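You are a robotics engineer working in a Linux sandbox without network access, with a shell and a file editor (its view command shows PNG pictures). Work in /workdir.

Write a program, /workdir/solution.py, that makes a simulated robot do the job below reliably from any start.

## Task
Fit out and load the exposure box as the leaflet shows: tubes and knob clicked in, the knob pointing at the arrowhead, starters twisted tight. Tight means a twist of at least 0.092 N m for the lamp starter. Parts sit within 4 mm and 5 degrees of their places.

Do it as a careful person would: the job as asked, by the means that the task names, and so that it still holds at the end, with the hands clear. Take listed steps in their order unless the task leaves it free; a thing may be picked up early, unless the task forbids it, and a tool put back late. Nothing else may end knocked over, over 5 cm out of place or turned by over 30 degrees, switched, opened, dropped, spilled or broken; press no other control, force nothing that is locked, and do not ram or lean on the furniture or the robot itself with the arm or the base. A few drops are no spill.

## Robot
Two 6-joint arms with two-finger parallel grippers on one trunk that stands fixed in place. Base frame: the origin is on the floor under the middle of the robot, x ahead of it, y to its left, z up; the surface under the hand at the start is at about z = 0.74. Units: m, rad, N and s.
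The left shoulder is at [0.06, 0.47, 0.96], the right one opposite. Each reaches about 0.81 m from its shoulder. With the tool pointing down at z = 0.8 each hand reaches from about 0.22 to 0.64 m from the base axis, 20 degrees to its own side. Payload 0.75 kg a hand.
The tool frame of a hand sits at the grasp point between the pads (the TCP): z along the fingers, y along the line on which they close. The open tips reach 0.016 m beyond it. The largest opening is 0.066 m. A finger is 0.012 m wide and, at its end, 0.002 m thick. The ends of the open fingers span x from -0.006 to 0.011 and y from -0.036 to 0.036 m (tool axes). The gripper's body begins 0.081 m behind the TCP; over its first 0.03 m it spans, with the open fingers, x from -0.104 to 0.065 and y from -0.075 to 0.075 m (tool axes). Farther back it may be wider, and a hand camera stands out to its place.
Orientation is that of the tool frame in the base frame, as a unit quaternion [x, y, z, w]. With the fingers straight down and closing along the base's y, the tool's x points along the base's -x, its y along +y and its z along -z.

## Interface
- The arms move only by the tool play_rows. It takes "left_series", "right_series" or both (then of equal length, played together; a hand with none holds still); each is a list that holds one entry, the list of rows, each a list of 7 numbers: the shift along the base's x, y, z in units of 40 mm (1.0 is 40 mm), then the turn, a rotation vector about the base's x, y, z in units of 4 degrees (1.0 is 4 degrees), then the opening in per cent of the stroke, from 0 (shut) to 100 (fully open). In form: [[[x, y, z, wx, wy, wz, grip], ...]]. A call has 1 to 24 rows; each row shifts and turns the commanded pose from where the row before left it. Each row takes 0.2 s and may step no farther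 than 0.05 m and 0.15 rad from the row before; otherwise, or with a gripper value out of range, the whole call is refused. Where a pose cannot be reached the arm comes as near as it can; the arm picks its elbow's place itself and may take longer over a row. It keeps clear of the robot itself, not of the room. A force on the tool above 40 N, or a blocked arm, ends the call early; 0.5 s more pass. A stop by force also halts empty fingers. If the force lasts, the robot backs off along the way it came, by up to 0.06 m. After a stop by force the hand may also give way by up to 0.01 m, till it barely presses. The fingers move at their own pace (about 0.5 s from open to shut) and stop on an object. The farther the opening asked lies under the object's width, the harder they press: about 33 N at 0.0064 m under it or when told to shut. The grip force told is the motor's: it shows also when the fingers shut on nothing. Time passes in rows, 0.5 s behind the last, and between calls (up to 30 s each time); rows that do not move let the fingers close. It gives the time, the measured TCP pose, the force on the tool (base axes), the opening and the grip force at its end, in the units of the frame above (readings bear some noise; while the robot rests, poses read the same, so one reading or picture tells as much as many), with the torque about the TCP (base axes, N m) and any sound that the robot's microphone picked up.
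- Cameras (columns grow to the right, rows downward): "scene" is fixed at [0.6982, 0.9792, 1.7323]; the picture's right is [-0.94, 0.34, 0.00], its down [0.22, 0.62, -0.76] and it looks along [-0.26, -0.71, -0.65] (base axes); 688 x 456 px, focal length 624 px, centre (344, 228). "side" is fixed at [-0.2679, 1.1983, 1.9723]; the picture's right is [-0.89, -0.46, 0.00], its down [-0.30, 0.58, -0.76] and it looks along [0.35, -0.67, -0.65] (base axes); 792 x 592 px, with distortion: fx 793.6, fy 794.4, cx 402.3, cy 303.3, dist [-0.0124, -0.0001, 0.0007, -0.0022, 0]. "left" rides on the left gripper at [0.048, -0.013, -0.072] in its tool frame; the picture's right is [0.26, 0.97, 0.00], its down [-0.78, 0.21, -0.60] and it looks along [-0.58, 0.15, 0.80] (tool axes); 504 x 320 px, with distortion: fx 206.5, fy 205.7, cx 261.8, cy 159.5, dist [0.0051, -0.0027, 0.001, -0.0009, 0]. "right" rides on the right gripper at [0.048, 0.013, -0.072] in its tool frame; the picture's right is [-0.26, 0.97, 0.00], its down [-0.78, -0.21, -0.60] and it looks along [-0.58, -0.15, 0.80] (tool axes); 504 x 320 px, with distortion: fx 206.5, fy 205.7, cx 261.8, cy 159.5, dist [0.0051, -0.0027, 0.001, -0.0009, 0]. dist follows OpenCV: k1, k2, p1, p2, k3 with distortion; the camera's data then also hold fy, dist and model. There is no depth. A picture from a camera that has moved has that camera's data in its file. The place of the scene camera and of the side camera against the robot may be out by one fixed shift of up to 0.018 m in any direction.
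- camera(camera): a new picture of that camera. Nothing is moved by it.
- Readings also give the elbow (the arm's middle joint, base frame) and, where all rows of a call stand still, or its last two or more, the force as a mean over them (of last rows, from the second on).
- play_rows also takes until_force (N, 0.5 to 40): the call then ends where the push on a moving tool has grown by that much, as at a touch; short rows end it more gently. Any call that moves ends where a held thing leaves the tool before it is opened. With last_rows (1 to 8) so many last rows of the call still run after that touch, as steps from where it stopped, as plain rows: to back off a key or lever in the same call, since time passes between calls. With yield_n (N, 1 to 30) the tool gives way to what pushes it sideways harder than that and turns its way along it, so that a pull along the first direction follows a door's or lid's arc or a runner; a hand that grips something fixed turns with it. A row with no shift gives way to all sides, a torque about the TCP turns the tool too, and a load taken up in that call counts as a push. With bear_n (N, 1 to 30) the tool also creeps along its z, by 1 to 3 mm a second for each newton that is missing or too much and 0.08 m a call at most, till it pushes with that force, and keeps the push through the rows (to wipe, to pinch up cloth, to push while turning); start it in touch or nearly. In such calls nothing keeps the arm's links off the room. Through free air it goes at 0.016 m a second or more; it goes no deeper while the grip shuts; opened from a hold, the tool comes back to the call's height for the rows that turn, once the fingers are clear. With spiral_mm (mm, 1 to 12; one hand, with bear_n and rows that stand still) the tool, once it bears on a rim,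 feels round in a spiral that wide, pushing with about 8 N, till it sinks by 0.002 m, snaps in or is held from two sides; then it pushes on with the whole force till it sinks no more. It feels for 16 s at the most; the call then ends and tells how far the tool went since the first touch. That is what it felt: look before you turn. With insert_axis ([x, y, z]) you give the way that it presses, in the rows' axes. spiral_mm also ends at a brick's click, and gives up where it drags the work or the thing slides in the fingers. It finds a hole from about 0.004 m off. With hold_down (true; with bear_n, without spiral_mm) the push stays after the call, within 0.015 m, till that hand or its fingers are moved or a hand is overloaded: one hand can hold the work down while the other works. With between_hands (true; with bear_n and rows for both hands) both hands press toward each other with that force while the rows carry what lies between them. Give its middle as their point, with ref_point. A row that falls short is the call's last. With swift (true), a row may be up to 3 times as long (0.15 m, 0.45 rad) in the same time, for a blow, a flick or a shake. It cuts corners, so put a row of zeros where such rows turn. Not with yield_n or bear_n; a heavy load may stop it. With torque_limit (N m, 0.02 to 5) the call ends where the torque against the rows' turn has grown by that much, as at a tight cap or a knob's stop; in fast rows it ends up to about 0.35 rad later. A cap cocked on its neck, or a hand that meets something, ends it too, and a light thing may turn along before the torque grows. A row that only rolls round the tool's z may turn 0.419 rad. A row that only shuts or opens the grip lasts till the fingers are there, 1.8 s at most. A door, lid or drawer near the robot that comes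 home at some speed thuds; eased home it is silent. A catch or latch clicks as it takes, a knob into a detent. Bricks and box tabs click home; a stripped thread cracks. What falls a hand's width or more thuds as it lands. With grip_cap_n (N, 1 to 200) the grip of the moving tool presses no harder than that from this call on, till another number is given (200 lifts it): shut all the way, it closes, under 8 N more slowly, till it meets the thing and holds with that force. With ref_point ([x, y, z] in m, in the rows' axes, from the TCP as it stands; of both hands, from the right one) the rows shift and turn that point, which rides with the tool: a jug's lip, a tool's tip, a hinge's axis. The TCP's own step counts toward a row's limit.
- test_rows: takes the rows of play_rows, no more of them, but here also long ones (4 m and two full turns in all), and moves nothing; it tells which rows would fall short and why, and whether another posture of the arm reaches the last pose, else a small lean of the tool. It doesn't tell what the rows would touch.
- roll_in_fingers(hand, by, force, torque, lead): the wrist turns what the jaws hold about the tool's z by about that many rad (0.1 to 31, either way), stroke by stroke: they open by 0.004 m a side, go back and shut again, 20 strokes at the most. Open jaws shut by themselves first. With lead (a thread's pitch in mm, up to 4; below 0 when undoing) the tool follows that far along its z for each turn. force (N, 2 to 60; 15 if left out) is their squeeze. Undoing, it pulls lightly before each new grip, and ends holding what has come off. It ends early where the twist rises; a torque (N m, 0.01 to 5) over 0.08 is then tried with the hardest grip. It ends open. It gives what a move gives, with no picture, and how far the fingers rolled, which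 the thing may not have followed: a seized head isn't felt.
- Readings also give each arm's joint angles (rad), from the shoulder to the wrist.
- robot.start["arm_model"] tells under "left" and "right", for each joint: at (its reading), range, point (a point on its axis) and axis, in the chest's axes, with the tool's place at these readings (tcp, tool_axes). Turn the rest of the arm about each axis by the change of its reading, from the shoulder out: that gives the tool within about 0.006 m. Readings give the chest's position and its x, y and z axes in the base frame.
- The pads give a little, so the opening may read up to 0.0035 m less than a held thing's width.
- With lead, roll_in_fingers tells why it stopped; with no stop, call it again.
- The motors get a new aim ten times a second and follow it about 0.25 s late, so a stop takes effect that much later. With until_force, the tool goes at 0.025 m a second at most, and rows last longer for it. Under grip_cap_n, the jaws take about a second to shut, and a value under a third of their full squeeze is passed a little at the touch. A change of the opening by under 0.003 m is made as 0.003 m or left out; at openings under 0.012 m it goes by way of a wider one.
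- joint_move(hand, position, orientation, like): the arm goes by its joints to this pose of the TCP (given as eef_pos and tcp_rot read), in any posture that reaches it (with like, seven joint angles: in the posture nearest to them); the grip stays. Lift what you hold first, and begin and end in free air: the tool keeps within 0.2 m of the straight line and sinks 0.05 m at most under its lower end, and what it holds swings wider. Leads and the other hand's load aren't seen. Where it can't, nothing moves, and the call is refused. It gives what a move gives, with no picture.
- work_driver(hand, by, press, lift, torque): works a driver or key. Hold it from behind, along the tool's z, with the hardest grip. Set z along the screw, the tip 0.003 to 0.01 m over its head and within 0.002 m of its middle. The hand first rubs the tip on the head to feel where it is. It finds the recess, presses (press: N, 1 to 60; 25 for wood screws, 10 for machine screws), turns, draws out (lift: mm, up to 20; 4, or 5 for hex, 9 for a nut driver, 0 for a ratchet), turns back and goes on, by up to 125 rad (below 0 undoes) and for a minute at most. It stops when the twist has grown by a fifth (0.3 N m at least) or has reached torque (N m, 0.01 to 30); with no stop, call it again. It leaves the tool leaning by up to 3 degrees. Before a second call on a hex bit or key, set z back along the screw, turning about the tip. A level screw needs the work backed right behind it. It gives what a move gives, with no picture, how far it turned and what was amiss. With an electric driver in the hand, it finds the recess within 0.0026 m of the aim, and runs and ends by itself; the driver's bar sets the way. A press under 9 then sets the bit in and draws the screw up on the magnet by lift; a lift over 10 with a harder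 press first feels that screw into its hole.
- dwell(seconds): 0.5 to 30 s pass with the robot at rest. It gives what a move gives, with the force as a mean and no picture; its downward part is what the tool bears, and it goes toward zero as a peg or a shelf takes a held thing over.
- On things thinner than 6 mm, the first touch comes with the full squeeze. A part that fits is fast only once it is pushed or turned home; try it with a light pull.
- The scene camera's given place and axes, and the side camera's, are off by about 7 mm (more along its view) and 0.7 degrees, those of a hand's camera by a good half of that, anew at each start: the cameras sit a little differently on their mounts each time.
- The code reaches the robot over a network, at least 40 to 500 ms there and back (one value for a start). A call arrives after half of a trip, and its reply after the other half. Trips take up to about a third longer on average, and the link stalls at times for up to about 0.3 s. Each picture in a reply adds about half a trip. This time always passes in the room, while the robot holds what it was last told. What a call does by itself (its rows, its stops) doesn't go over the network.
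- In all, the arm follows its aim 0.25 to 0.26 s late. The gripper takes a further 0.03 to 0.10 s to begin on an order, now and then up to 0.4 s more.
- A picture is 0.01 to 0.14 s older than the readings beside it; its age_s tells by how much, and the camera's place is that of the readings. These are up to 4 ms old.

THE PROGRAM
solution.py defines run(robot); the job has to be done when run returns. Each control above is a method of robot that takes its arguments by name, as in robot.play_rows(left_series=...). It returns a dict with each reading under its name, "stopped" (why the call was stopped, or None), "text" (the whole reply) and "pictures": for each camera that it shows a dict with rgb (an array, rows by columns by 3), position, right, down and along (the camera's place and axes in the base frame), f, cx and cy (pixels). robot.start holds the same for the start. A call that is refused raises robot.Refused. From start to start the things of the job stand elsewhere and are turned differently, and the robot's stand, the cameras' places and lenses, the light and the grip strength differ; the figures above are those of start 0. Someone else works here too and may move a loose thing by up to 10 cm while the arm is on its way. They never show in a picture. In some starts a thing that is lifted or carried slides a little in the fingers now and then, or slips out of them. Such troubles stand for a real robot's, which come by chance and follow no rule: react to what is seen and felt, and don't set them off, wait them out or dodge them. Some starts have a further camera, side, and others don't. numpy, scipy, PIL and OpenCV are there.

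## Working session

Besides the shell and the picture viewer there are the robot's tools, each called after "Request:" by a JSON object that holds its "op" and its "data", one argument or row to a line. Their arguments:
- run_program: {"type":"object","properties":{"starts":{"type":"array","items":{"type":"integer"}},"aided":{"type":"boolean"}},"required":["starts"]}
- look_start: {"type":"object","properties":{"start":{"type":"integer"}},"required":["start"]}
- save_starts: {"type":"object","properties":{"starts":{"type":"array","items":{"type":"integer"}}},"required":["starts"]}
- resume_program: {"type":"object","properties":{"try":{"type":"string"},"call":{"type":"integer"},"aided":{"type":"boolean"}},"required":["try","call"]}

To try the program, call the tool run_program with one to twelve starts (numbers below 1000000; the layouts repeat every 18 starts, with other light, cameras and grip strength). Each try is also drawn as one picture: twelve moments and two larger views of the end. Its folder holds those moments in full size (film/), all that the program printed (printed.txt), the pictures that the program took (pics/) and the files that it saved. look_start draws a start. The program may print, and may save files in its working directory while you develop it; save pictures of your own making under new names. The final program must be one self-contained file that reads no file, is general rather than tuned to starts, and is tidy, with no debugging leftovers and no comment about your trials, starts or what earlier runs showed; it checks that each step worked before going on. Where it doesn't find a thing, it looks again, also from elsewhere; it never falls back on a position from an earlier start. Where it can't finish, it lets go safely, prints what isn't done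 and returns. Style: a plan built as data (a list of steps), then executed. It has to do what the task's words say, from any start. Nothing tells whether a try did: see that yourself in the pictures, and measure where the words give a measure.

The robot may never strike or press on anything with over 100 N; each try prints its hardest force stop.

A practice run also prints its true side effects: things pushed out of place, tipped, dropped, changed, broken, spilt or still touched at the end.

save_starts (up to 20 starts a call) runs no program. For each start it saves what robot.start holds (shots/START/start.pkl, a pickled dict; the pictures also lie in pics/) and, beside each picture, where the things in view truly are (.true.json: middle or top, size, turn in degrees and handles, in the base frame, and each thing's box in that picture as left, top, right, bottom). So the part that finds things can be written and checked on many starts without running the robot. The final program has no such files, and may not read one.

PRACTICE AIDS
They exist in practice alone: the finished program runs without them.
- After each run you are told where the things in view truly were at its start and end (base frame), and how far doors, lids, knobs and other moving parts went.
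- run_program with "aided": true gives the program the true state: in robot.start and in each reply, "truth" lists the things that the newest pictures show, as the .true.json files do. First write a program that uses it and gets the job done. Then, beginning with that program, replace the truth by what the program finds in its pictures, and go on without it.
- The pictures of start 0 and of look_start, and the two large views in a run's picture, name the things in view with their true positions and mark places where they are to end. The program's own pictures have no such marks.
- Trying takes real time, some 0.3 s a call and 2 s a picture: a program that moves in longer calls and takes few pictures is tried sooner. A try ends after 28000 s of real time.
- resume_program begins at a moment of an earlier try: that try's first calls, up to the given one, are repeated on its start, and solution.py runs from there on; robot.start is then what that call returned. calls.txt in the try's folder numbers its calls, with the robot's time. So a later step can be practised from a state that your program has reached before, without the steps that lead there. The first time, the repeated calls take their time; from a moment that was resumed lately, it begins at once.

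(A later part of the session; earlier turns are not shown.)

```bash
cd /workdir && cat src/50_room.py src/60_motion.py src/65_survey.py
```

```text
# ---------------------------------------------------------------------------------------------------------------
# What is known of the room
# ---------------------------------------------------------------------------------------------------------------


@dataclass
class Looks:
    """How a kind of thing is found: by a patch of one colour, and by the ways in which it can rest."""
    count: int
    colour: str
    patch: tuple
    areas: tuple
    reach: float
    enough: float
    rests: np.ndarray


def headings(rest, count, span=2 * np.pi):
    return turn(Z, np.arange(count) * span / count) @ rest


LYING = turn(Y, np.pi / 2)
LOOKS = {
    'box': Looks(1, 'teal', (0, 0, 45), (8000, 90000), 70, 0.3, headings(shift(), 24)),
    'tube': Looks(3, 'lilac', (0, 0, 0), (500, 3200), 15, 0.42, headings(shift(z=9) @ LYING, 24, np.pi)),
    'starter': Looks(3, 'green', (0, 0, 9), (25, 500), 8, 0.38,
                     np.vstack([headings(shift(z=10.5) @ LYING, 16), [shift(z=18), shift(z=18) @ DOWN]])),
    'knob': Looks(1, 'black', (0, 0, 12), (350, 1600), 6, 0.46, headings(shift(), 18)),
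    'glass': Looks(1, 'dark', (0, 0, 3), (150, 3500), 28, 0.25, headings(shift(), 24, np.pi)),
    'screen': Looks(1, 'pink', (0, 0, 3), (2500, 16000), 30, 0.3, headings(shift(), 18, np.pi)),
    'pad': Looks(1, 'brown', (0, 0, 45), (250, 2600), 15, 0.18, headings(shift(), 18, np.pi)),
    'weight': Looks(2, 'red', (0, 0, 15), (700, 3200), 9, 0.42, headings(shift(), 1)),
}
PARTS = [kind for kind in LOOKS if kind != 'box']
GRID = np.stack(np.meshgrid(np.arange(150, 800, 5.0), np.arange(-700, 700, 5.0), 0.0, indexing='ij'), -1)[:, :, 0]


def sun_turned(view, pose):
    """Whether the glass has its sun on the other side than this pose says; None if that is hidden."""
    disc = np.array([(12 + x, y, 3) for x, y in product(np.linspace(-6, 6, 7), repeat=2)])
    pixels = view.project(transform(pose @ turn(Z, circle(2)), disc))
    here, there = sample(view.smooth, pixels).mean((1, 2))
    return there < here if sample(view.free, pixels).min() > 0.5 else None


def line_angle(view, pose):
    """By how much the knob's line is turned from the x axis of this pose."""
    grid = np.array([(x, y, 16.8) for x, y in product(np.arange(-1.5, 13.2, 0.25), np.arange(-6, 6.1, 0.25))])
    grid = grid[norm(grid[:, :2]) < 13.2]
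    light = sample(view.smooth, view.project(transform(pose, grid))).mean(1)
    low, high = np.percentile(light, [45, 95])
    line = (light > (low + high) / 2) & (grid[:, X] > 2.5) & (grid[:, X] < 12)
    if high < 1.25 * low or line.sum() < 150:
        return 0.0
    return np.arctan(np.polyfit(grid[line, X], grid[line, Y], 1)[0])


def scored_fit(view, kind, pose, spread, frame=None, others=(), reaches=(6, 4, 3, 2.5)):
    """Fits a thing that is at about this pose; gives the pose, a score up to 1 and the share in sight."""
    pose, share = fit(view, SHAPES[kind], pose, spread, frame, others, reaches)
    score, seen = agreement(view, SHAPES[kind], pose, others=others)
    if kind == 'knob' and norm(place(pose) - place(view.pose)) < 200:
        pose = pose @ turn(Z, line_angle(view, pose))
    return pose, 0.6 * score[0] / max(seen, 0.5) + 0.4 * share, seen


def refine(view, kind, pose, others):
    """The scored fit of a thing that rests on a level."""
    spread = (8, 8, 3.0 if kind == 'tube' else 1.5, 0.01, 0.01, 0.15)
    if kind == 'glass':
        pose = fit(view, SHAPES[kind], pose, spread, others=others)[0]
        pose = pose @ turn(Z, np.pi * bool(sun_turned(view, pose)))
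    return scored_fit(view, kind, pose, spread, others=others)


def search(view, kind, seed, others=(), level=0.0):
    """Like refine, for a thing of which only the place of its patch is known."""
    looks, shape = LOOKS[kind], SHAPES[kind]
    patches = transform(looks.rests, [looks.patch])[:, 0]
    pixel = view.project([seed])
    spots = np.array([view.on_level(pixel, level + height)[0] for height in patches[:, Z]])
    matches = [best_match(view, shape, [pose], looks.reach, 9, others)
               for pose in shift(*(spots - patches).T) @ looks.rests]
    found = [(np.eye(4), -1.0, 0.0)]
    for score, pose in sorted(matches, key=lambda match: -match[0])[:4]:
        if score > 0.05:
            for angle, reach in (5 * DEG, looks.reach / 4), (1.5 * DEG, looks.reach / 12):
                poses = [displaced(pose, [0, 0, 0, 0, 0, angle * k]) for k in (0, -1, 1)]
                pose = best_match(view, shape, poses, reach, 7, others)[1]
            found.append(refine(view, kind, pose, others))
    return max(found, key=lambda result: result[1])


def patches_of(view, kind, level=0.0):
    looks = LOOKS[kind]
    seeds = blobs(view, looks.colour, level + transform(looks.rests[0], [looks.patch])[0, Z], looks.areas)
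    return [seed for seed in seeds if (GRID[0, 0] < seed)[:2].all() and (seed < GRID[-1, -1] + (150, 0, 0))[:2].all()]


def doubt_of(view, thing):
    """Grows with the distance and the slant at which the thing is seen."""
    ray = place(view.pose) - thing.middle
    return norm(ray) / max(unit(ray)[Z], 0.1)


class Room:
    def __init__(self):
        self.things = [Thing('stand', np.eye(4), True)]
        self.bare = np.zeros(GRID.shape[:2], bool)
        self.lost = {}

    def all(self, kind):
        return [thing for thing in self.things if thing.kind == kind]

    def loose(self, kind=None):
        return [thing for thing in self.things if not thing.fitted and kind in (None, thing.kind)]

    def missing(self):
        return [kind for kind in PARTS if len(self.all(kind)) < LOOKS[kind].count]

    @property
    def box(self):
        return self.all('box')[0]

    def besides(self, *things):
        return [thing for thing in self.things if thing not in things]

    def clearance(self, points, radii=0.0, ignore=(), table=True):
        """The least room, up to 30 mm, around each set of spheres."""
        flat, radii = points.reshape(-1, 3), np.broadcast_to(radii, points.shape[:-1]).ravel()
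        room = np.minimum(flat[:, Z] - radii, 30) if table else np.full(len(flat), 30.0)
        for thing in self.besides(*ignore):
            corners = transform(thing.pose, thing.shape.corners)
            near = np.flatnonzero(flat[:, Z] - radii - corners[:, Z].max() < room)
            outside = np.maximum(corners.min(0) - flat[near], flat[near] - corners.max(0)).max(1) - radii[near]
            near = near[outside < room[near]]
            for part in np.array_split(near, len(near) // 20000 + 1) if len(near) else ():
                local = transform(inverse(thing.pose), flat[part])
                room[part] = np.minimum(room[part], thing.shape.distance(local) - radii[part])
        return room.reshape(points.shape[:-1]).min(-1)

    def note_table(self, view):
        local = transform(inverse(view.pose), GRID)
        wood = cv2.medianBlur(view.colour('table') * view.free, 5)
        self.bare |= (sample(wood, view.pixels(local)) > 0.5) & (local[..., Z] > 50) & (norm(local) < 600)

    def open_table(self):
        """The cells of the grid that lie well within what was seen of the table's top."""
        rim = cv2.morphologyEx(self.bare.astype(np.uint8), cv2.MORPH_CLOSE, np.ones((7, 7)))
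        return cv2.erode(rim, np.ones((3, 3)), borderValue=0) > 0

    def on_open_table(self, points):
        cells = np.clip(np.rint((points - GRID[0, 0])[..., :2] / 5).astype(int), 0, np.array(self.bare.shape) - 1)
        return self.open_table()[cells[..., X], cells[..., Y]]

    def taken(self, point, margin):
        """Whether the point lies within the outer measures of a known thing."""
        return any((np.abs(transform(inverse(thing.pose), [point]) - thing.shape.middle)
                    < np.ptp(thing.shape.corners, axis=0) / 2 + margin).all() for thing in self.things)

    def recheck(self, view, thing, wanted):
        """Corrects the pose of a loose thing that shows well, or forgets it if it has gone."""
        others, doubt = self.besides(thing), doubt_of(view, thing)
        if doubt > min(max(thing.doubt, 280), 700):
            return
        if agreement(view, thing.shape, thing.pose, others=others)[1] < (0.25 if wanted else 0.8):
            return
        results = [refine(view, thing.kind, pose, others)
                   for pose in (thing.pose, best_match(view, thing.shape, [thing.pose], 12, 13, others)[1])]
        pose, score, _ = max(results, key=lambda result: result[1])
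        if score > LOOKS[thing.kind].enough:
            thing.pose, thing.doubt = pose, doubt
        else:
            self.things.remove(thing)

    def discover(self, view, kind):
        """Adds the things of a kind that lie on the table and are not yet known."""
        fixed = [thing for thing in self.things if thing.fitted]
        for seed in patches_of(view, kind):
            if view.hidden(transform(inverse(view.pose), [seed]), fixed)[0] or self.taken(seed, 2):
                continue
            pose, score, seen = search(view, kind, seed, fixed)
            thing = Thing(kind, pose)
            thing.doubt = doubt_of(view, thing) / seen ** 2 if seen > 0.6 else np.inf
            if score > LOOKS[kind].enough and thing.doubt < 900 and not self.taken(thing.middle, 7):
                self.things.append(thing)

    def update(self, view, kinds=PARTS, wanted=None):
        self.note_table(view)
        for thing in self.loose():
            self.recheck(view, thing, thing is wanted)
        for kind in kinds:
            self.discover(view, kind)
# ---------------------------------------------------------------------------------------------------------------
# Moving through free air and looking
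# ---------------------------------------------------------------------------------------------------------------

PARKED = np.array([0.0, -0.35, 1.95, 0.0, 1.5, 0.0])
SIGHT_LINE = unit(np.array([0.0, -0.36, 1.0]))


def moving_spheres(arm):
    """The hand and what it holds, in the tool frame."""
    centres, radii = hand_spheres(arm.gap)
    if arm.held:
        points = transform(arm.held.pose, arm.held.shape.points[::max(1, len(arm.held.shape.points) // 120)])
        centres, radii = np.vstack([centres, points]), np.r_[radii, np.zeros(len(points))]
    return centres, radii


def raised(arm, joints, height):
    """The joints with the shoulder lifted until the tool is about that high."""
    tool = place(arm.pose(joints))
    angle = max(0.0, height - tool[Z]) / norm(tool[:2] - place(arm.base)[:2])
    return np.clip(joints + angle * np.array([0, -1, 0, 0, np.cos(joints[3]), 0]), JOINT_LOW - 0.1, JOINT_HIGH + 0.05)


def rows_through(corners, pace):
    """Joints for each row of a move through the corners that starts and ends gently."""
    fine = np.vstack([np.linspace(a, b, 30) for a, b in zip(corners, corners[1:])])
    poses = forward(fine)
    steps = difference(poses[1:], poses[:-1])
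    effort = np.r_[0, np.cumsum(np.maximum(norm(steps[:, :3]) / pace, norm(steps[:, 3:]) / 0.125) + 1e-9)]
    speeds = np.ones(int(effort[-1]) + 3)
    speeds[[1, -2]], speeds[[0, -1]] = 0.7, 0.35
    marks = np.cumsum(speeds) / speeds.sum() * effort[-1]
    return np.stack([np.interp(marks, effort, column) for column in fine.T], -1)


def travel(arm, room, joints):
    """Goes to the joints by the lowest way that is clear."""
    centres, radii = moving_spheres(arm)
    ends = room.clearance(transform(arm.pose(np.array([arm.joints, joints])), centres), radii)
    ways = []
    for height in range(0, 400, 30):
        corners = [arm.joints, raised(arm, arm.joints, height), raised(arm, joints, height), joints]
        path = rows_through(corners, 10.0)
        poses = arm.pose(path)
        gone = norm(place(poses)[:, None] - place(poses[[0, -1]]))
        needed = np.minimum((ends - 4 + gone / 6).min(1), 20)
        ways.append(((room.clearance(transform(poses, centres), radii) - needed).min(), corners))
        if ways[-1][0] >= 0:
            break
    spare, corners = max(ways, key=lambda way: way[0])
    if spare < -15:
        raise Setback('there is no clear way for the arm')
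    if stopped := arm.drive(rows_through(corners, 28.0 if arm.held else 38.0))['stopped']:
        raise Setback(f'the arm was stopped on its way ({stopped})')


def is_parked(arm):
    return np.abs(arm.joints - PARKED).max() < 0.1


def make_way(arms, room, worker=None):
    """Parks the arms that have nothing to do."""
    for arm in arms:
        if arm is not worker and not is_parked(arm):
            travel(arm, room, PARKED)


def look(arm, room, point, distance, heading=None, steepness=1.0, floor=0.0):
    """Takes a picture of a point from above, if asked with the picture's top toward a heading."""
    slants = np.vstack([[np.eye(4)]] + [turn(Z, circle(10)) @ turn(Y, slant * DEG) @ turn(Z, -circle(10))
                                        for slant in (12, 24, 36, 48)])
    rays = combine(slants, turn(Z, circle(24)) @ DOWN)
    cameras = shift(*point) @ rays @ shift(z=-distance) @ turn(X, np.arcsin(SIGHT_LINE[Y]))
    tools = cameras @ inverse(arm.mount)
    joints = arm.solve(tools)
    cost = steepness * (angle_between(rays[:, :3, Z], -UP) / 0.4) ** 2 + 0.3 * norm(joints - arm.joints)
    if heading is not None:
        cost += 4 * angle_between(-cameras[:, :2, Y], np.array([np.cos(heading), np.sin(heading)]))
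    usable = np.flatnonzero((joint_margin(joints) > 0.05) & (place(tools)[:, Z] > floor))
    centres, radii = moving_spheres(arm)
    for index in usable[cost[usable].argsort()]:
        if room.clearance(transform(tools[index], centres), radii) >= 22:
            travel(arm, room, joints[index])
            return arm.view()
    return None
# ---------------------------------------------------------------------------------------------------------------
# Finding the things, and the arms' own errors
# ---------------------------------------------------------------------------------------------------------------

AHEAD = shift(z=60)
ARM_SPREAD = np.r_[np.array([1, 1.5, 1.5, 3, 3, 3]) * DEG, [5, 5, 8], [0.3 * DEG] * 3]
# Looks as (x, y, distance, heading in degrees): at the table for the left arm, at the box in its own frame.
FIRST_LOOKS = [(430, 0, 430, 0), (430, 0, 430, 180), (600, 0, 430, 180), (600, 150, 430, 180), (430, 250, 430, 90),
               (430, -250, 430, 270), (650, -150, 430, 0), (300, 0, 430, 180)]
BOX_LOOKS = [(0, -20, 280, 180), (0, -90, 190, 250), (0, 60, 200, 180), (-20, -90, 160, 130), (0, 40, 170, 90),
             (0, -60, 200, 20), (20, 40, 170, -40), (0, -90, 170, -90)]
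TABLE_LOOKS = [(600, 170, 300, 180), (620, 420, 300, 180), (450, 420, 300, 180), (430, 260, 330, 270),
               (280, 420, 300, 180), (260, 260, 330, 250), (250, 60, 300, 180)]


def calibrate(arms, box):
    """Solves for the joints' zeros, the shoulders' poses and the box's place from all sightings of the box."""
    tables = [[np.array(column) for column in zip(*arm.sightings)] for arm in arms]
    spread = np.r_[np.tile(ARM_SPREAD, len(arms)), 100, 100, 0.5]

    def unpack(x):
        x = x * spread
        return ([(part[:6], displaced(arm.told_base, part[6:])) for arm, part in zip(arms, x[:-3].reshape(-1, 12))],
                displaced(box.pose, np.r_[x[-3:-1], 0, 0, 0, x[-1]]))

    def residuals(x):
        (errors, box_pose), parts = unpack(x), [x]
        for arm, (zero, base), (joints, cameras, weights) in (row for row in zip(arms, errors, tables) if row[2]):
            misses = to_vector(inverse(base @ forward(joints + zero) @ AHEAD) @ box_pose @ cameras
                               @ inverse(arm.mount) @ AHEAD)
            misses = (weights @ misses[..., None])[..., 0]
            parts.append((misses / (1 + (misses ** 2).sum(1, keepdims=True) / 25) ** 0.25).ravel())
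        return np.concatenate(parts)

    errors, box.pose = unpack(least_squares(residuals, np.zeros(len(spread))).x)
    for arm, (zero, base) in zip(arms, errors):
        arm.zero, arm.base = zero, base


def sight_box(arms, arm, room, view):
    """Fits the box to a picture, if enough of it shows, and learns from that."""
    shape, pose = room.box.shape, room.box.pose
    view.pose = arm.pose(view.joints) @ arm.mount
    if agreement(view, shape, pose)[1] < (0.25 if arm.sightings else 0.5):
        return
    if len(arm.sightings) < 3:
        poses = [displaced(pose, [0, 0, 0, 0, 0, angle * DEG]) for angle in np.linspace(-9, 9, 7)]
        pose = best_match(view, shape, poses, 20 if arm.sightings else 45, 15)[1]
    pose, share = fit(view, shape, pose, (10, 10, 15, 0.08, 0.08, 0.08), reaches=(14, 10, 6, 4, 3, 2.5))
    if share > 0.33:
        points, _, normals, _, _ = visible_edges(view, shape, pose, ())
        slopes = edge_slopes(view, transform(pose, points), normals, view.pose @ inverse(arm.mount) @ AHEAD)
        doubt = inverse(slopes.T @ slopes / 12 + 1e-4 * np.eye(6)) + np.diag(np.repeat([0.4, 0.15 * DEG], 3) ** 2)
        arm.sightings.append((view.joints, inverse(pose) @ view.pose, np.linalg.cholesky(inverse(doubt)).T))
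        calibrate(arms, room.box)


def find_box(view):
    found = [search(view, 'box', seed) for seed in patches_of(view, 'box')]
    return next((pose for pose, score, seen in found if score > LOOKS['box'].enough and seen > 0.6), None)


def find_leaflet(views, box):
    """The leaflet leans back behind the box; its foot and sides are sought as borders between paper and table."""
    inner = np.array([(0, y, 12) for y in range(-195, 196, 15)]
                     + [(0, y, z) for y in (-198, 198) for z in range(20, 130, 12)], float)
    outer = inner + np.where(inner[:, 2:] == 12, (10, 0, -22), np.sign(inner) * (0, 24, 0))
    best, spans = (0.0, box.pose @ shift(x=280)), np.array([200, 240, 0.6])
    for count in 25, 9, 9:
        x, y, angle = (np.linspace(-span, span, count) for span in spans)
        poses = combine(best[1] @ shift(*np.meshgrid(x, y)), turn(Z, angle[::1 + count // 20]))
        inside, outside = (transform(poses @ turn(Y, 36 * DEG), points) for points in (inner, outer))
        score = sum((sample(view.colour('paper') * view.free, view.project(inside))
                     * sample(view.colour('table') * view.free, view.project(outside))).mean(1) for view in views)
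        best, spans = (score.max(), poses[score.argmax()]), spans * 3 / count
    return best[1] @ turn(Y, 36 * DEG) if best[0] > 0.6 else None


def survey(arms, room):
    """Finds the box and the leaflet from high up, then lets each arm look at the box and over its side."""
    first, views = arms[-1], []
    for arm in arms:
        arm.drive(rows_through([arm.joints, raised(arm, arm.joints, 300), raised(arm, PARKED, 300)], 38))
    for x, y, distance, heading in FIRST_LOOKS:
        if view := look(first, room, (x, y, 0), distance, heading * DEG, floor=285):
            views.append((first, view))
            if not room.all('box') and (pose := find_box(view)) is not None:
                room.things.append(Thing('box', pose, True))
            if room.all('box'):
                sight_box(arms, first, room, view)
        if len(first.sightings) >= 2 and len(views) >= 3:
            if (pose := find_leaflet(reposed(views), room.box)) is not None:
                room.things.append(Thing('leaflet', pose, True))
                break
    if not first.sightings:
        raise Setback('the box was not found')
    for arm in arms[::-1]:
        for x, y, distance, heading in BOX_LOOKS:
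            point, floor = transform(room.box.pose, [(x, y, 30)])[0], 90 if arm.sightings else 170
            if view := look(arm, room, point, distance, -heading * DEG * arm.outward, 0.4, floor):
                views.append((arm, view))
                sight_box(arms, arm, room, view)
        for x, y, distance, heading in TABLE_LOOKS:
            if view := look(arm, room, (x, y * arm.outward, 0), distance, heading * DEG * arm.outward, floor=120):
                views.append((arm, view))
                sight_box(arms, arm, room, view)
        travel(arm, room, PARKED)
    if (pose := find_leaflet(reposed(views), room.box)) is not None:
        room.things = room.besides(*room.all('leaflet')) + [Thing('leaflet', pose, True)]
    for view in reposed(views)[::-1]:
        room.update(view)
    if room.missing():
        look_for(arms, room, lambda: not room.missing(), room.missing())


def look_for(arms, room, found, kinds, near=None):
    """Looks over the table from more places, first around a point, until the things are found."""
    spots = np.array([(x, y, 0) for x in (290, 450, 610) for y in (-520, -370, -220, -70, 70, 220, 370, 520)], float)
    if near is None:
        near = np.mean([thing.middle for thing in room.loose()] + [place(room.box.pose)], 0)
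    spots = [near * (1, 1, 0)] * 2 + sorted(spots, key=lambda spot: norm(spot - near)) * 2
    for number, spot in enumerate(spots):
        arm = min(arms, key=lambda arm: norm(spot - place(arm.base)) - 250 * (not is_parked(arm)))
        make_way(arms, room, arm)
        if view := look(arm, room, spot, 270, np.pi + (number % 2 + number // 26) * 1.6 * arm.outward, floor=110):
            room.update(view, kinds)
        if found():
            return True
    return False


def reposed(views):
    """The pictures, with their cameras' poses by what is now known of the arms."""
    for arm, view in views:
        view.pose = arm.pose(view.joints) @ arm.mount
    return [view for _, view in views]
```

```bash
cd /workdir && cat src/70_planning.py src/80_handling.py src/85_fitting.py src/88_plan.py
```

```text
# ---------------------------------------------------------------------------------------------------------------
# Choosing grasps, and places to set a thing down where one grasp can't take it all the way
# ---------------------------------------------------------------------------------------------------------------

PAD_MIDDLE = 3.0
TILTS = (0, -12, 12, -24, 24, -34, 34)
REGRASP_COST = 1.6


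@dataclass(eq=False)
class Grasp:
    """The tool's pose in a thing's frame, and the gap on and around the thing. A makeshift only serves to move it."""
    pose: np.ndarray
    width: float
    opening: float
    cost: float
    makeshift: bool


def grasps(frames, depth, width, opening, cost=0.0, makeshift=False, tilts=TILTS):
    """Grasps down the frames' z that close along their y, with the origin that far beyond the TCP."""
    leans = DOWN @ turn(Y, np.array(tilts) * DEG) @ shift(-PAD_MIDDLE, 0, -depth)
    return [Grasp(pose, width, opening, cost, makeshift) for pose in combine(frames, leans)]


def by_the_bars(x, y, z, width, ways):
    """Grasps on the bars of a frame, best on the middle of a long one."""
    def bar(places, heading, cost, makeshift):
        frames = combine(combine(ways, np.array([shift(*spot, z) for spot in places])), turn(Z, circle(2) + heading))
        return grasps(frames, 10, width, width + 15, cost, makeshift)
    return (bar([(x, 0)], np.pi / 2, 0, False) + bar([(0, y)], 0, 1.5, True)
            + bar([(x, -y / 3), (x, y / 3)], np.pi / 2, 2.5, True))


NO_TURN, HALF_TURNS = turn(Z, circle(1)), turn(Z, circle(2))
ACROSS, BAND = inverse(LYING), shift(z=10)
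GRASPS = {
    'tube': (grasps(ACROSS, 11, 16, 28) + grasps(ACROSS, 12.5, 16, 23, 1.0, True)
             + grasps(shift(z=[-40, 40]) @ ACROSS, 12.5, 16, 23, 2.0, True)),
    'starter': (grasps(BAND, 11, 21, 34) + grasps(BAND, 11, 21, 34, 0, True, (-45, 45, -56, 56, -135, 135))
                + grasps(shift(z=[-5, 5]) @ ACROSS, 10, 21, 32, 0.1, True) + grasps(ACROSS, 12.5, 21, 27, 1.5, True)
                + grasps(turn(X, np.pi / 2) @ HALF_TURNS, 10, 36, 46, 1.0, True, [0])
                + grasps(turn(X, np.pi) @ BAND, 11, 21, 34, 0, True)),
    'knob': (grasps(shift(z=11) @ HALF_TURNS, 11, 30, 44)
             + grasps(shift(z=11) @ turn(Z, np.delete(circle(24), [0, 12])), 11, 30, 42, 0.15)),
    'glass': by_the_bars(73, 99, 11, 10, HALF_TURNS),
    'screen': by_the_bars(54.5, 80.5, 23, 18, NO_TURN),
    'pad': grasps(shift(z=38) @ HALF_TURNS, 5, 14, 32) + grasps(shift(z=38) @ turn(Z, circle(4)[1::2]), 7, 49, 62, 0.7),
    'weight': grasps(shift(z=11), 9, 44, 60) + grasps(shift(z=14), 11, 44, 53, 1.0, True),
}
# The turns that leave a thing looking the same, and how many of its ways to rest are passed over for each one tried.
TWINS = {'tube': combine(turn(Z, circle(36)), turn(X, circle(2))), 'starter': turn(Z, circle(24)), 'knob': NO_TURN,
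         'glass': NO_TURN, 'screen': HALF_TURNS, 'pad': HALF_TURNS, 'weight': turn(Z, circle(24))}
REST_STEPS = {'tube': 4, 'starter': 2, 'knob': 6, 'glass': 3, 'screen': 3, 'pad': 3, 'weight': 1}


def grasp_costs(arm, room, thing, poses, grasp, opening):
    """For each pose of the thing: how awkward the grasp is there, and the best pose of the tool."""
    tools = poses[:, None] @ TWINS[thing.kind] @ grasp.pose
    tilt = angle_between(tools[..., :3, Z], -UP)
    costs = np.where(tilt < 58 * DEG, (tilt / 0.6) ** 2, np.inf)
    joints = arm.solve(tools[np.isfinite(costs)])
    margin = joint_margin(joints)
    costs[np.isfinite(costs)] += np.where(margin > 0, np.exp(-margin / 0.12), np.inf) + 0.04 * np.abs(joints[:, 5])
    if len(poses) > 1:
        np.put_along_axis(costs, costs.argsort(1)[:, 6:], np.inf, 1)
    usable = np.isfinite(costs)
    if usable.any():
        centres, radii = hand_spheres(opening)
        spheres = transform(tools[usable], centres)
        radii = radii + 8 * (radii > 0)
        low, free = (spheres[..., Z] - radii).min(1), room.clearance(spheres, radii, [thing], table=False)
        costs[usable] += np.where((free > 0) & (low > -1.5), 2 * np.exp(-np.abs(free) / 2.5) + np.maximum(0.5 - low, 0),
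                                  np.inf)
    return costs.min(1), tools[np.arange(len(poses)), costs.argmin(1)]


def resting_places(arms, room, thing, goal):
    """Poses on bare table: some that both arms reach, and some on the way to the goal."""
    spots = GRID[::3, ::3][room.open_table()[::3, ::3]]
    spans = np.array([norm(spots[:, :2] - place(arm.base)[:2]) for arm in arms])
    detour = norm(spots - thing.middle) + 0.5 * norm(spots - place(goal)) + 3 * np.abs(spans.min(0) - 420)
    outline = thing.shape.points[::len(thing.shape.points) // 60]
    places = []
    for ranking, rest in product((spans.max(0), detour), LOOKS[thing.kind].rests[::REST_STEPS[thing.kind]]):
        poses = shift(*spots[ranking.argsort()[:500]].T) @ rest
        poses = poses[room.on_open_table(transform(poses, outline)).all(-1)]
        poses = poses[room.clearance(transform(poses, outline), 0, [thing], table=False) > 13] if len(poses) else poses
        for _ in range(3):
            places += list(poses[:1])
            poses = poses[norm(place(poses) - place(poses[:1])) > 35]
    return np.array(places).reshape(-1, 4, 4)


@dataclass
class Leg:
    """One arm takes the thing at a pose of its tool and leaves it at the end pose."""
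    arm: Arm
    grasp: Grasp
    tool: np.ndarray
    end: np.ndarray
    last: bool


def next_leg(arms, room, thing, goal, steepest):
    """The first leg of the cheapest way to the goal, where the tool may lean by the steepest angle at most."""
    holds = list(product(arms, GRASPS[thing.kind]))

    def options(poses, useful, spare=None):
        costs, tools = np.full((len(poses), len(holds)), np.inf), np.zeros((len(poses), len(holds), 4, 4))
        for index in np.flatnonzero(useful):
            arm, grasp = holds[index]
            costs[:, index], tools[:, index] = grasp_costs(arm, room, thing, poses, grasp,
                                                           grasp.width + spare if spare else grasp.opening)
        return costs, tools

    extra = np.array([grasp.cost for _, grasp in holds])
    take, takes = options(thing.pose[None], extra >= 0)
    leave, leaves = options(goal[None], [not grasp.makeshift for _, grasp in holds], 6)
    onward = np.where(angle_between(leaves[..., :3, Z], -UP) < steepest, leave + extra, np.inf)
    if (take + onward).min() > REGRASP_COST and len(places := resting_places(arms, room, thing, goal)):
        relay, relays = options(places, np.isfinite(take[0]) | (extra < 0.5))
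        remaining = (relay + onward).min(1)
        remaining = np.minimum(remaining, (relay + extra + (relay + remaining[:, None]).min(0)).min(1) + REGRASP_COST)
        onward = np.vstack([onward, relay + extra + remaining[:, None] + REGRASP_COST])
        leaves = np.vstack([leaves, relays])
    total = take + onward
    if not np.isfinite(total.min()):
        return None
    where, which = np.unravel_index(total.argmin(), total.shape)
    return Leg(*holds[which], takes[0, which], leaves[where, which] @ inverse(takes[0, which]) @ thing.pose, where == 0)
# ---------------------------------------------------------------------------------------------------------------
# Taking, carrying and leaving things
# ---------------------------------------------------------------------------------------------------------------

HOVER = 50.0
BETWEEN_PADS = shift(PAD_MIDDLE, 0, 9)


def lifted(pose, height):
    return shift(z=height) @ pose


def has_hold(arm):
    return abs(arm.gap - arm.grasp.width + 1.5) < 4


def carried(arm):
    """The held thing as it stands in the room."""
    return Thing(arm.held.kind, arm.pose() @ arm.held.pose)


def look_in_hand(arm):
    """Takes a picture and finds in it how the thing lies between the fingers."""
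    if not has_hold(arm):
        raise Setback(f'the {arm.held.kind} is not between the fingers')
    view, thing, pads = arm.view(), carried(arm), arm.pose() @ BETWEEN_PADS
    lever = norm(thing.middle - place(pads)) + thing.shape.radius
    angles = np.linspace(-3, 3, 7) * min(5 / lever, 0.14)
    turns = combine(turn(Y, angles), turn(X, angles if lever > 100 else [0]))
    offsets = np.array([(x, 0, z) for x, z in product(np.linspace(-9, 9, 9), repeat=2)]) @ pads[:3, :3].T
    poses = pads @ turns @ inverse(pads) @ thing.pose
    scores = np.array([agreement(view, thing.shape, pose, offsets)[0] for pose in poses])
    which, where = np.unravel_index(scores.argmax(), scores.shape)
    spread = (3, 0.5, 3, 0.05 if lever > 100 else 0.02, 0.1, 0.03)
    kept, slid = (scored_fit(view, thing.kind, pose, spread, pads, reaches=(10, 6, 4, 3, 2.5))
                  for pose in (thing.pose, shift(*offsets[where]) @ poses[which]))
    arm.held.pose = inverse(arm.pose()) @ (slid if slid[1] > kept[1] + 0.03 else kept)[0]
    return view


def close_on(arm, room, thing, tool):
    """Comes down around the thing, grips it and lifts it."""
    arm.glide(lifted(tool, 24))
    arm.settle(lifted(tool, 24), tolerance=1.3)
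    if arm.glide(tool, 8, touching=True)['stopped'] or arm.pose()[Z, 3] > tool[Z, 3] + 5:
        raise Setback(f'the fingers met something at the {thing.kind}')
    arm.grip(0)
    miss = to_vector(inverse(arm.pose()) @ tool) * (1, 0, 1, 0, 1, 0)
    arm.held, arm.origin = Thing(thing.kind, from_vector(miss) @ inverse(tool) @ thing.pose), thing.pose
    if not has_hold(arm):
        arm.held = None
        raise Setback(f'the fingers did not shut on the {thing.kind}')
    room.things.remove(thing)
    arm.glide(lifted(arm.pose(), 25))


def let_go(arm, room, spare=10.0):
    """Opens the fingers and draws them up; gives the thing."""
    thing = carried(arm)
    arm.glide(arm.pose(), touching=True)
    arm.grip(arm.grasp.width + spare)
    arm.held = None
    room.things.append(thing)
    arm.glide(lifted(arm.pose(), HOVER))
    return thing


def set_down(arm, room, pose):
    """Leaves the held thing at this pose, on a level."""
    travel(arm, room, arm.solve(lifted(pose @ inverse(arm.held.pose), 30)))
    look_in_hand(arm)
    tool = pose @ inverse(arm.held.pose)
    arm.glide(lifted(tool, 8))
    arm.glide(lifted(tool, -2), 4, touching=True)
    thing = let_go(arm, room, arm.grasp.opening - arm.grasp.width)
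    thing.pose = shift(*(place(thing.pose) - place(pose)) * (1, 1, 0)) @ pose
    return thing


def choose(arms, room, kind, goal, steepest, begun):
    """A loose thing of the kind and its next leg: the one that is under way, else the nearest that can be taken."""
    if not room.loose(kind) and not look_for(arms, room, lambda: room.loose(kind), [kind], room.lost.get(kind)):
        raise Setback(f'no {kind} was found')
    for thing in sorted(room.loose(kind), key=lambda thing: norm(thing.middle - begun)):
        if leg := next_leg(arms, room, thing, goal, steepest):
            return thing, leg
    raise Setback(f'no grasp takes a {kind} to its place')


def fetch(arms, room, kind, goal, steepest):
    """Ends with a thing of the kind in a hand that can take it to the goal; gives that arm and the goal as gripped."""
    begun = place(goal)
    for _ in range(10):
        thing, leg = choose(arms, room, kind, goal, steepest, begun)
        arm, planned, begun = leg.arm, thing.pose, thing.middle
        make_way(arms, room, arm)
        arm.grasp, arm.opening, room.lost[kind] = leg.grasp, leg.grasp.opening, begun
        travel(arm, room, arm.solve(lifted(leg.tool, HOVER)))
        room.update(arm.view(), [kind], thing)
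        tool = thing.pose @ inverse(planned) @ leg.tool
        change = difference(tool, leg.tool)
        if thing not in room.things or norm(change[:3]) > 8 or norm(change[3:]) > 0.15:
            continue
        close_on(arm, room, thing, tool)
        if leg.last:
            return arm, leg.end
        begun = set_down(arm, room, leg.end).middle
    raise Setback(f'the {kind} could not be brought')
# ---------------------------------------------------------------------------------------------------------------
# Putting the parts in their places
# ---------------------------------------------------------------------------------------------------------------

TIGHT_READING = 0.17
FEELING = [(0, 0), (0, 0)] + [(r * np.cos(a), r * np.sin(a)) for r, a in zip(np.linspace(1.2, 2.6, 7), 2.4 * np.arange(7))]


@dataclass
class Step:
    """A part goes to a pose in the frame of its base. It meets its guide at the entry height above that pose,
    slides down it to the rest height, and is then made fast."""
    name: str
    kind: str
    base: str
    pose: np.ndarray
    entry: float
    rest: float = 0.0
    fasten: object = None
    steepest: float = 36 * DEG


def base_of(room, step):
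    return next(thing for thing in room.all(step.base) if thing.fitted)


def as_seen(view, room, arm, base):
    """How the picture has the base moved from where it is known: that is what is left of the arm's errors."""
    others = room.besides(base) + ([carried(arm)] if arm.held else [])
    spread = (2, 2, 1.5, 0.005, 0.005, 0.008 if base is room.box else 0.02)
    return fit(view, base.shape, base.pose, spread, view.pose, others, (7, 4, 3, 2.5))[0] @ inverse(base.pose)


def above(arm, goal):
    return carried(arm).pose[Z, 3] - goal[Z, 3]


def lower_into(arm, room, step, goal):
    """Brings the held part down into its guide, feeling around for it; gives the goal as the arm has it."""
    lowest = shift(z=arm.held.shape.corners[0, Z]) if step.kind != 'tube' else shift()
    travel(arm, room, arm.solve(lifted(goal @ inverse(arm.held.pose), step.entry + 22)))
    for x, y in FEELING:
        arm.glide(lifted(goal @ inverse(arm.held.pose), step.entry + 6))
        aim = as_seen(look_in_hand(arm), room, arm, base_of(room, step)) @ goal
        tool = shift(x, y) @ aim @ inverse(arm.held.pose)
        centres, radii = hand_spheres(arm.gap)
        if joint_margin(arm.solve(tool)) < -0.1 or room.clearance(transform(tool, centres), radii) < -3:
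            raise Setback(f'the {step.kind} has slid too far in the fingers')
        arm.settle(lifted(tool, step.entry + 5), place(arm.held.pose @ lowest))
        arm.glide(lifted(tool, max(step.entry - 5, step.rest)), 4, touching=True)
        if above(arm, aim) > step.entry - 2.5:
            arm.glide(arm.pose(), push=-9 * UP)
        if above(arm, aim) < max(step.entry - 2.5, step.rest + 1):
            arm.glide(lifted(tool, step.rest - 1.5), 5, touching=True)
            if above(arm, aim) < step.rest + 3:
                return aim
    raise Setback(f'the {step.kind} did not go into its place')


def push_till_snap(arm, tool):
    snaps = arm.snaps
    for force in (14, 21, 26, 30):
        if arm.glide(shift(*(place(arm.pose()) - place(tool)) * (0.5, 0.5, 0)) @ tool, 3, push=-force * UP)['stopped']:
            break
        if arm.snaps > snaps:
            break
    return arm.snaps > snaps


def click_in(arm, room, goal, aim):
    """Pushes the part home while it is held, and with the fingertips if it slides in them."""
    snapped = push_till_snap(arm, aim @ inverse(arm.held.pose))
    thing = let_go(arm, room, 7)
    if not snapped:
        top = place(aim) * (1, 1, 0) + UP * transform(aim, thing.shape.points)[:, Z].max()
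        tool = shift(*top - place(arm.pose() @ shift(PAD_MIDDLE, 0, 16))) @ arm.pose()
        arm.grip(7 if thing.kind == 'tube' else 12)
        arm.settle(lifted(tool, 10), np.array([PAD_MIDDLE, 0, 16]))
        arm.glide(lifted(tool, 2), 4, touching=True)
        snapped = push_till_snap(arm, tool)
        arm.glide(lifted(arm.pose(), HOVER))
    return thing, snapped


def twisting_strokes(arm, room, goal):
    """The longest run of tool poses that turn a starter clockwise, with the tool as upright as can be."""
    tools = goal @ turn(Z, -circle(90)) @ np.array([[grasp.pose] for grasp in GRASPS['starter'][:len(TILTS)]])
    joints = arm.solve(tools)
    centres, radii = hand_spheres(30)
    usable = (joint_margin(joints) > 0.02) & (room.clearance(transform(tools, centres), radii) > 1)
    usable &= np.abs(joints - np.roll(joints, -1, 1)).max(-1) < 0.3
    runs = np.cumprod([np.roll(usable, -k, 1) for k in range(36)], 0).sum(0)
    merit = runs - 0.45 * np.abs(TILTS)[:, None] - 0.5 * norm(joints - arm.joints) - 100 * (runs < 4)
    tilt, first = np.unravel_index(merit.argmax(), merit.shape)
    return np.roll(tools[tilt], -first, 0)[:runs[tilt, first] + 1]


def twist_tight(arm, room, goal, aim):
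    """Turns the starter, stroke by stroke, till the twist at the wrist shows that it is at its stop."""
    thing = let_go(arm, room, 12)
    thing.pose, turned, firm = goal, 0.0, 0
    room.things.remove(thing)
    stroke = twisting_strokes(arm, room, goal)
    room.things.append(thing)
    while turned < 230 * DEG and firm < 2 and len(stroke) > 3:
        travel(arm, room, arm.solve(lifted(stroke[0], 30)))
        tools = as_seen(arm.view(), room, arm, room.box) @ stroke
        arm.settle(lifted(tools[0], 22), place(BETWEEN_PADS), 1.0)
        arm.glide(tools[0], 8, touching=True)
        arm.grip(0)
        done = 0
        while done < len(tools) - 1 and firm < 2:
            count = max(3, int((84 * DEG - turned) / (4 * DEG)))
            part = tools[done + 1:done + 1 + count]
            arm.drive(arm.solve(part[::-2][::-1]), push=-5 * UP)
            done, turned = done + len(part), turned + len(part) * 4 * DEG
            firm += turned > 90 * DEG and abs(arm.torque @ arm.pose()[:3, Z]) > TIGHT_READING
        arm.grip(33)
        arm.glide(lifted(arm.pose(), 30))
    arm.glide(lifted(arm.pose(), 20))
    return thing, firm >= 2


def misfit(arm, room, step, thing, goal):
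    """Looks at a part that was let go; gives how far (mm) and by what angle it is off its place."""
    view = arm.view()
    moved, others = as_seen(view, room, arm, base_of(room, step)), room.besides(thing)
    results = [scored_fit(view, thing.kind, pose, (3, 3, 3, 0.04, 0.04, 0.08), None, others, (9, 6, 4, 3, 2.5))
               for pose in (moved @ goal, thing.pose)]
    pose, score, _ = max(results, key=lambda result: result[1])
    thing.pose = inverse(moved) @ pose
    error = difference(thing.pose, goal)
    return (norm(error[:3]), norm(error[3:])) if score > 0.5 * LOOKS[thing.kind].enough else (np.inf, np.inf)


def carry_out(arms, room, step):
    goal = base_of(room, step).pose @ step.pose
    arm, goal = fetch(arms, room, step.kind, goal, step.steepest)
    aim = lower_into(arm, room, step, goal)
    thing, fast = step.fasten(arm, room, goal, aim) if step.fasten else (let_go(arm, room, 8), True)
    distance, angle = misfit(arm, room, step, thing, goal)
    if not fast:
        raise Setback(f'the {step.kind} is not fast')
    if distance > 3.8 or angle > 4 * DEG:
        raise Setback(f'the {step.kind} is {distance:.1f} mm and {angle / DEG:.1f} degrees off its place')
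    thing.fitted = True


def recover(arms, room):
    """Leaves the hands empty and clear: what is still held goes back to where it was taken."""
    for arm in arms:
        if arm.held and has_hold(arm):
            arm.glide(lifted(arm.pose(), 30))
            set_down(arm, room, arm.origin)
        elif not is_parked(arm):
            if arm.held:
                room.lost[arm.held.kind], arm.held = carried(arm).middle, None
            arm.grip(max(arm.gap + 10, 30))
            arm.glide(lifted(arm.pose(), 40))
# ---------------------------------------------------------------------------------------------------------------
# The plan, in the leaflet's order
# ---------------------------------------------------------------------------------------------------------------

PLAN = [
    *(Step(f'tube {number}', 'tube', 'box', shift(x, WELL_Y, 22) @ turn(Z, np.pi / 2) @ LYING, 19, 4, click_in)
      for number, x in enumerate(CLIP_XS[::-1], 1)),
    *(Step(f'starter {number}', 'starter', 'box', shift(x, SOCKET_Y, 40.5), 14.5, 0.5, twist_tight)
      for number, x in enumerate(SOCKET_XS[::-1], 1)),
    Step('knob', 'knob', 'box', shift(*SHAFT, 35), 13.5, 3, click_in),
    Step('glass', 'glass', 'box', shift(0, WELL_Y, LEDGE_Z), 6),
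    Step('screen', 'screen', 'box', shift(0, WELL_Y, LEDGE_Z + 3), 15),
    Step('pad', 'pad', 'screen', shift(z=2.6), 25.5),
    *(Step(f'weight {number}', 'weight', 'pad', shift(0, y, 23), 27) for number, y in enumerate((PIN_Y, -PIN_Y), 1)),
]
```

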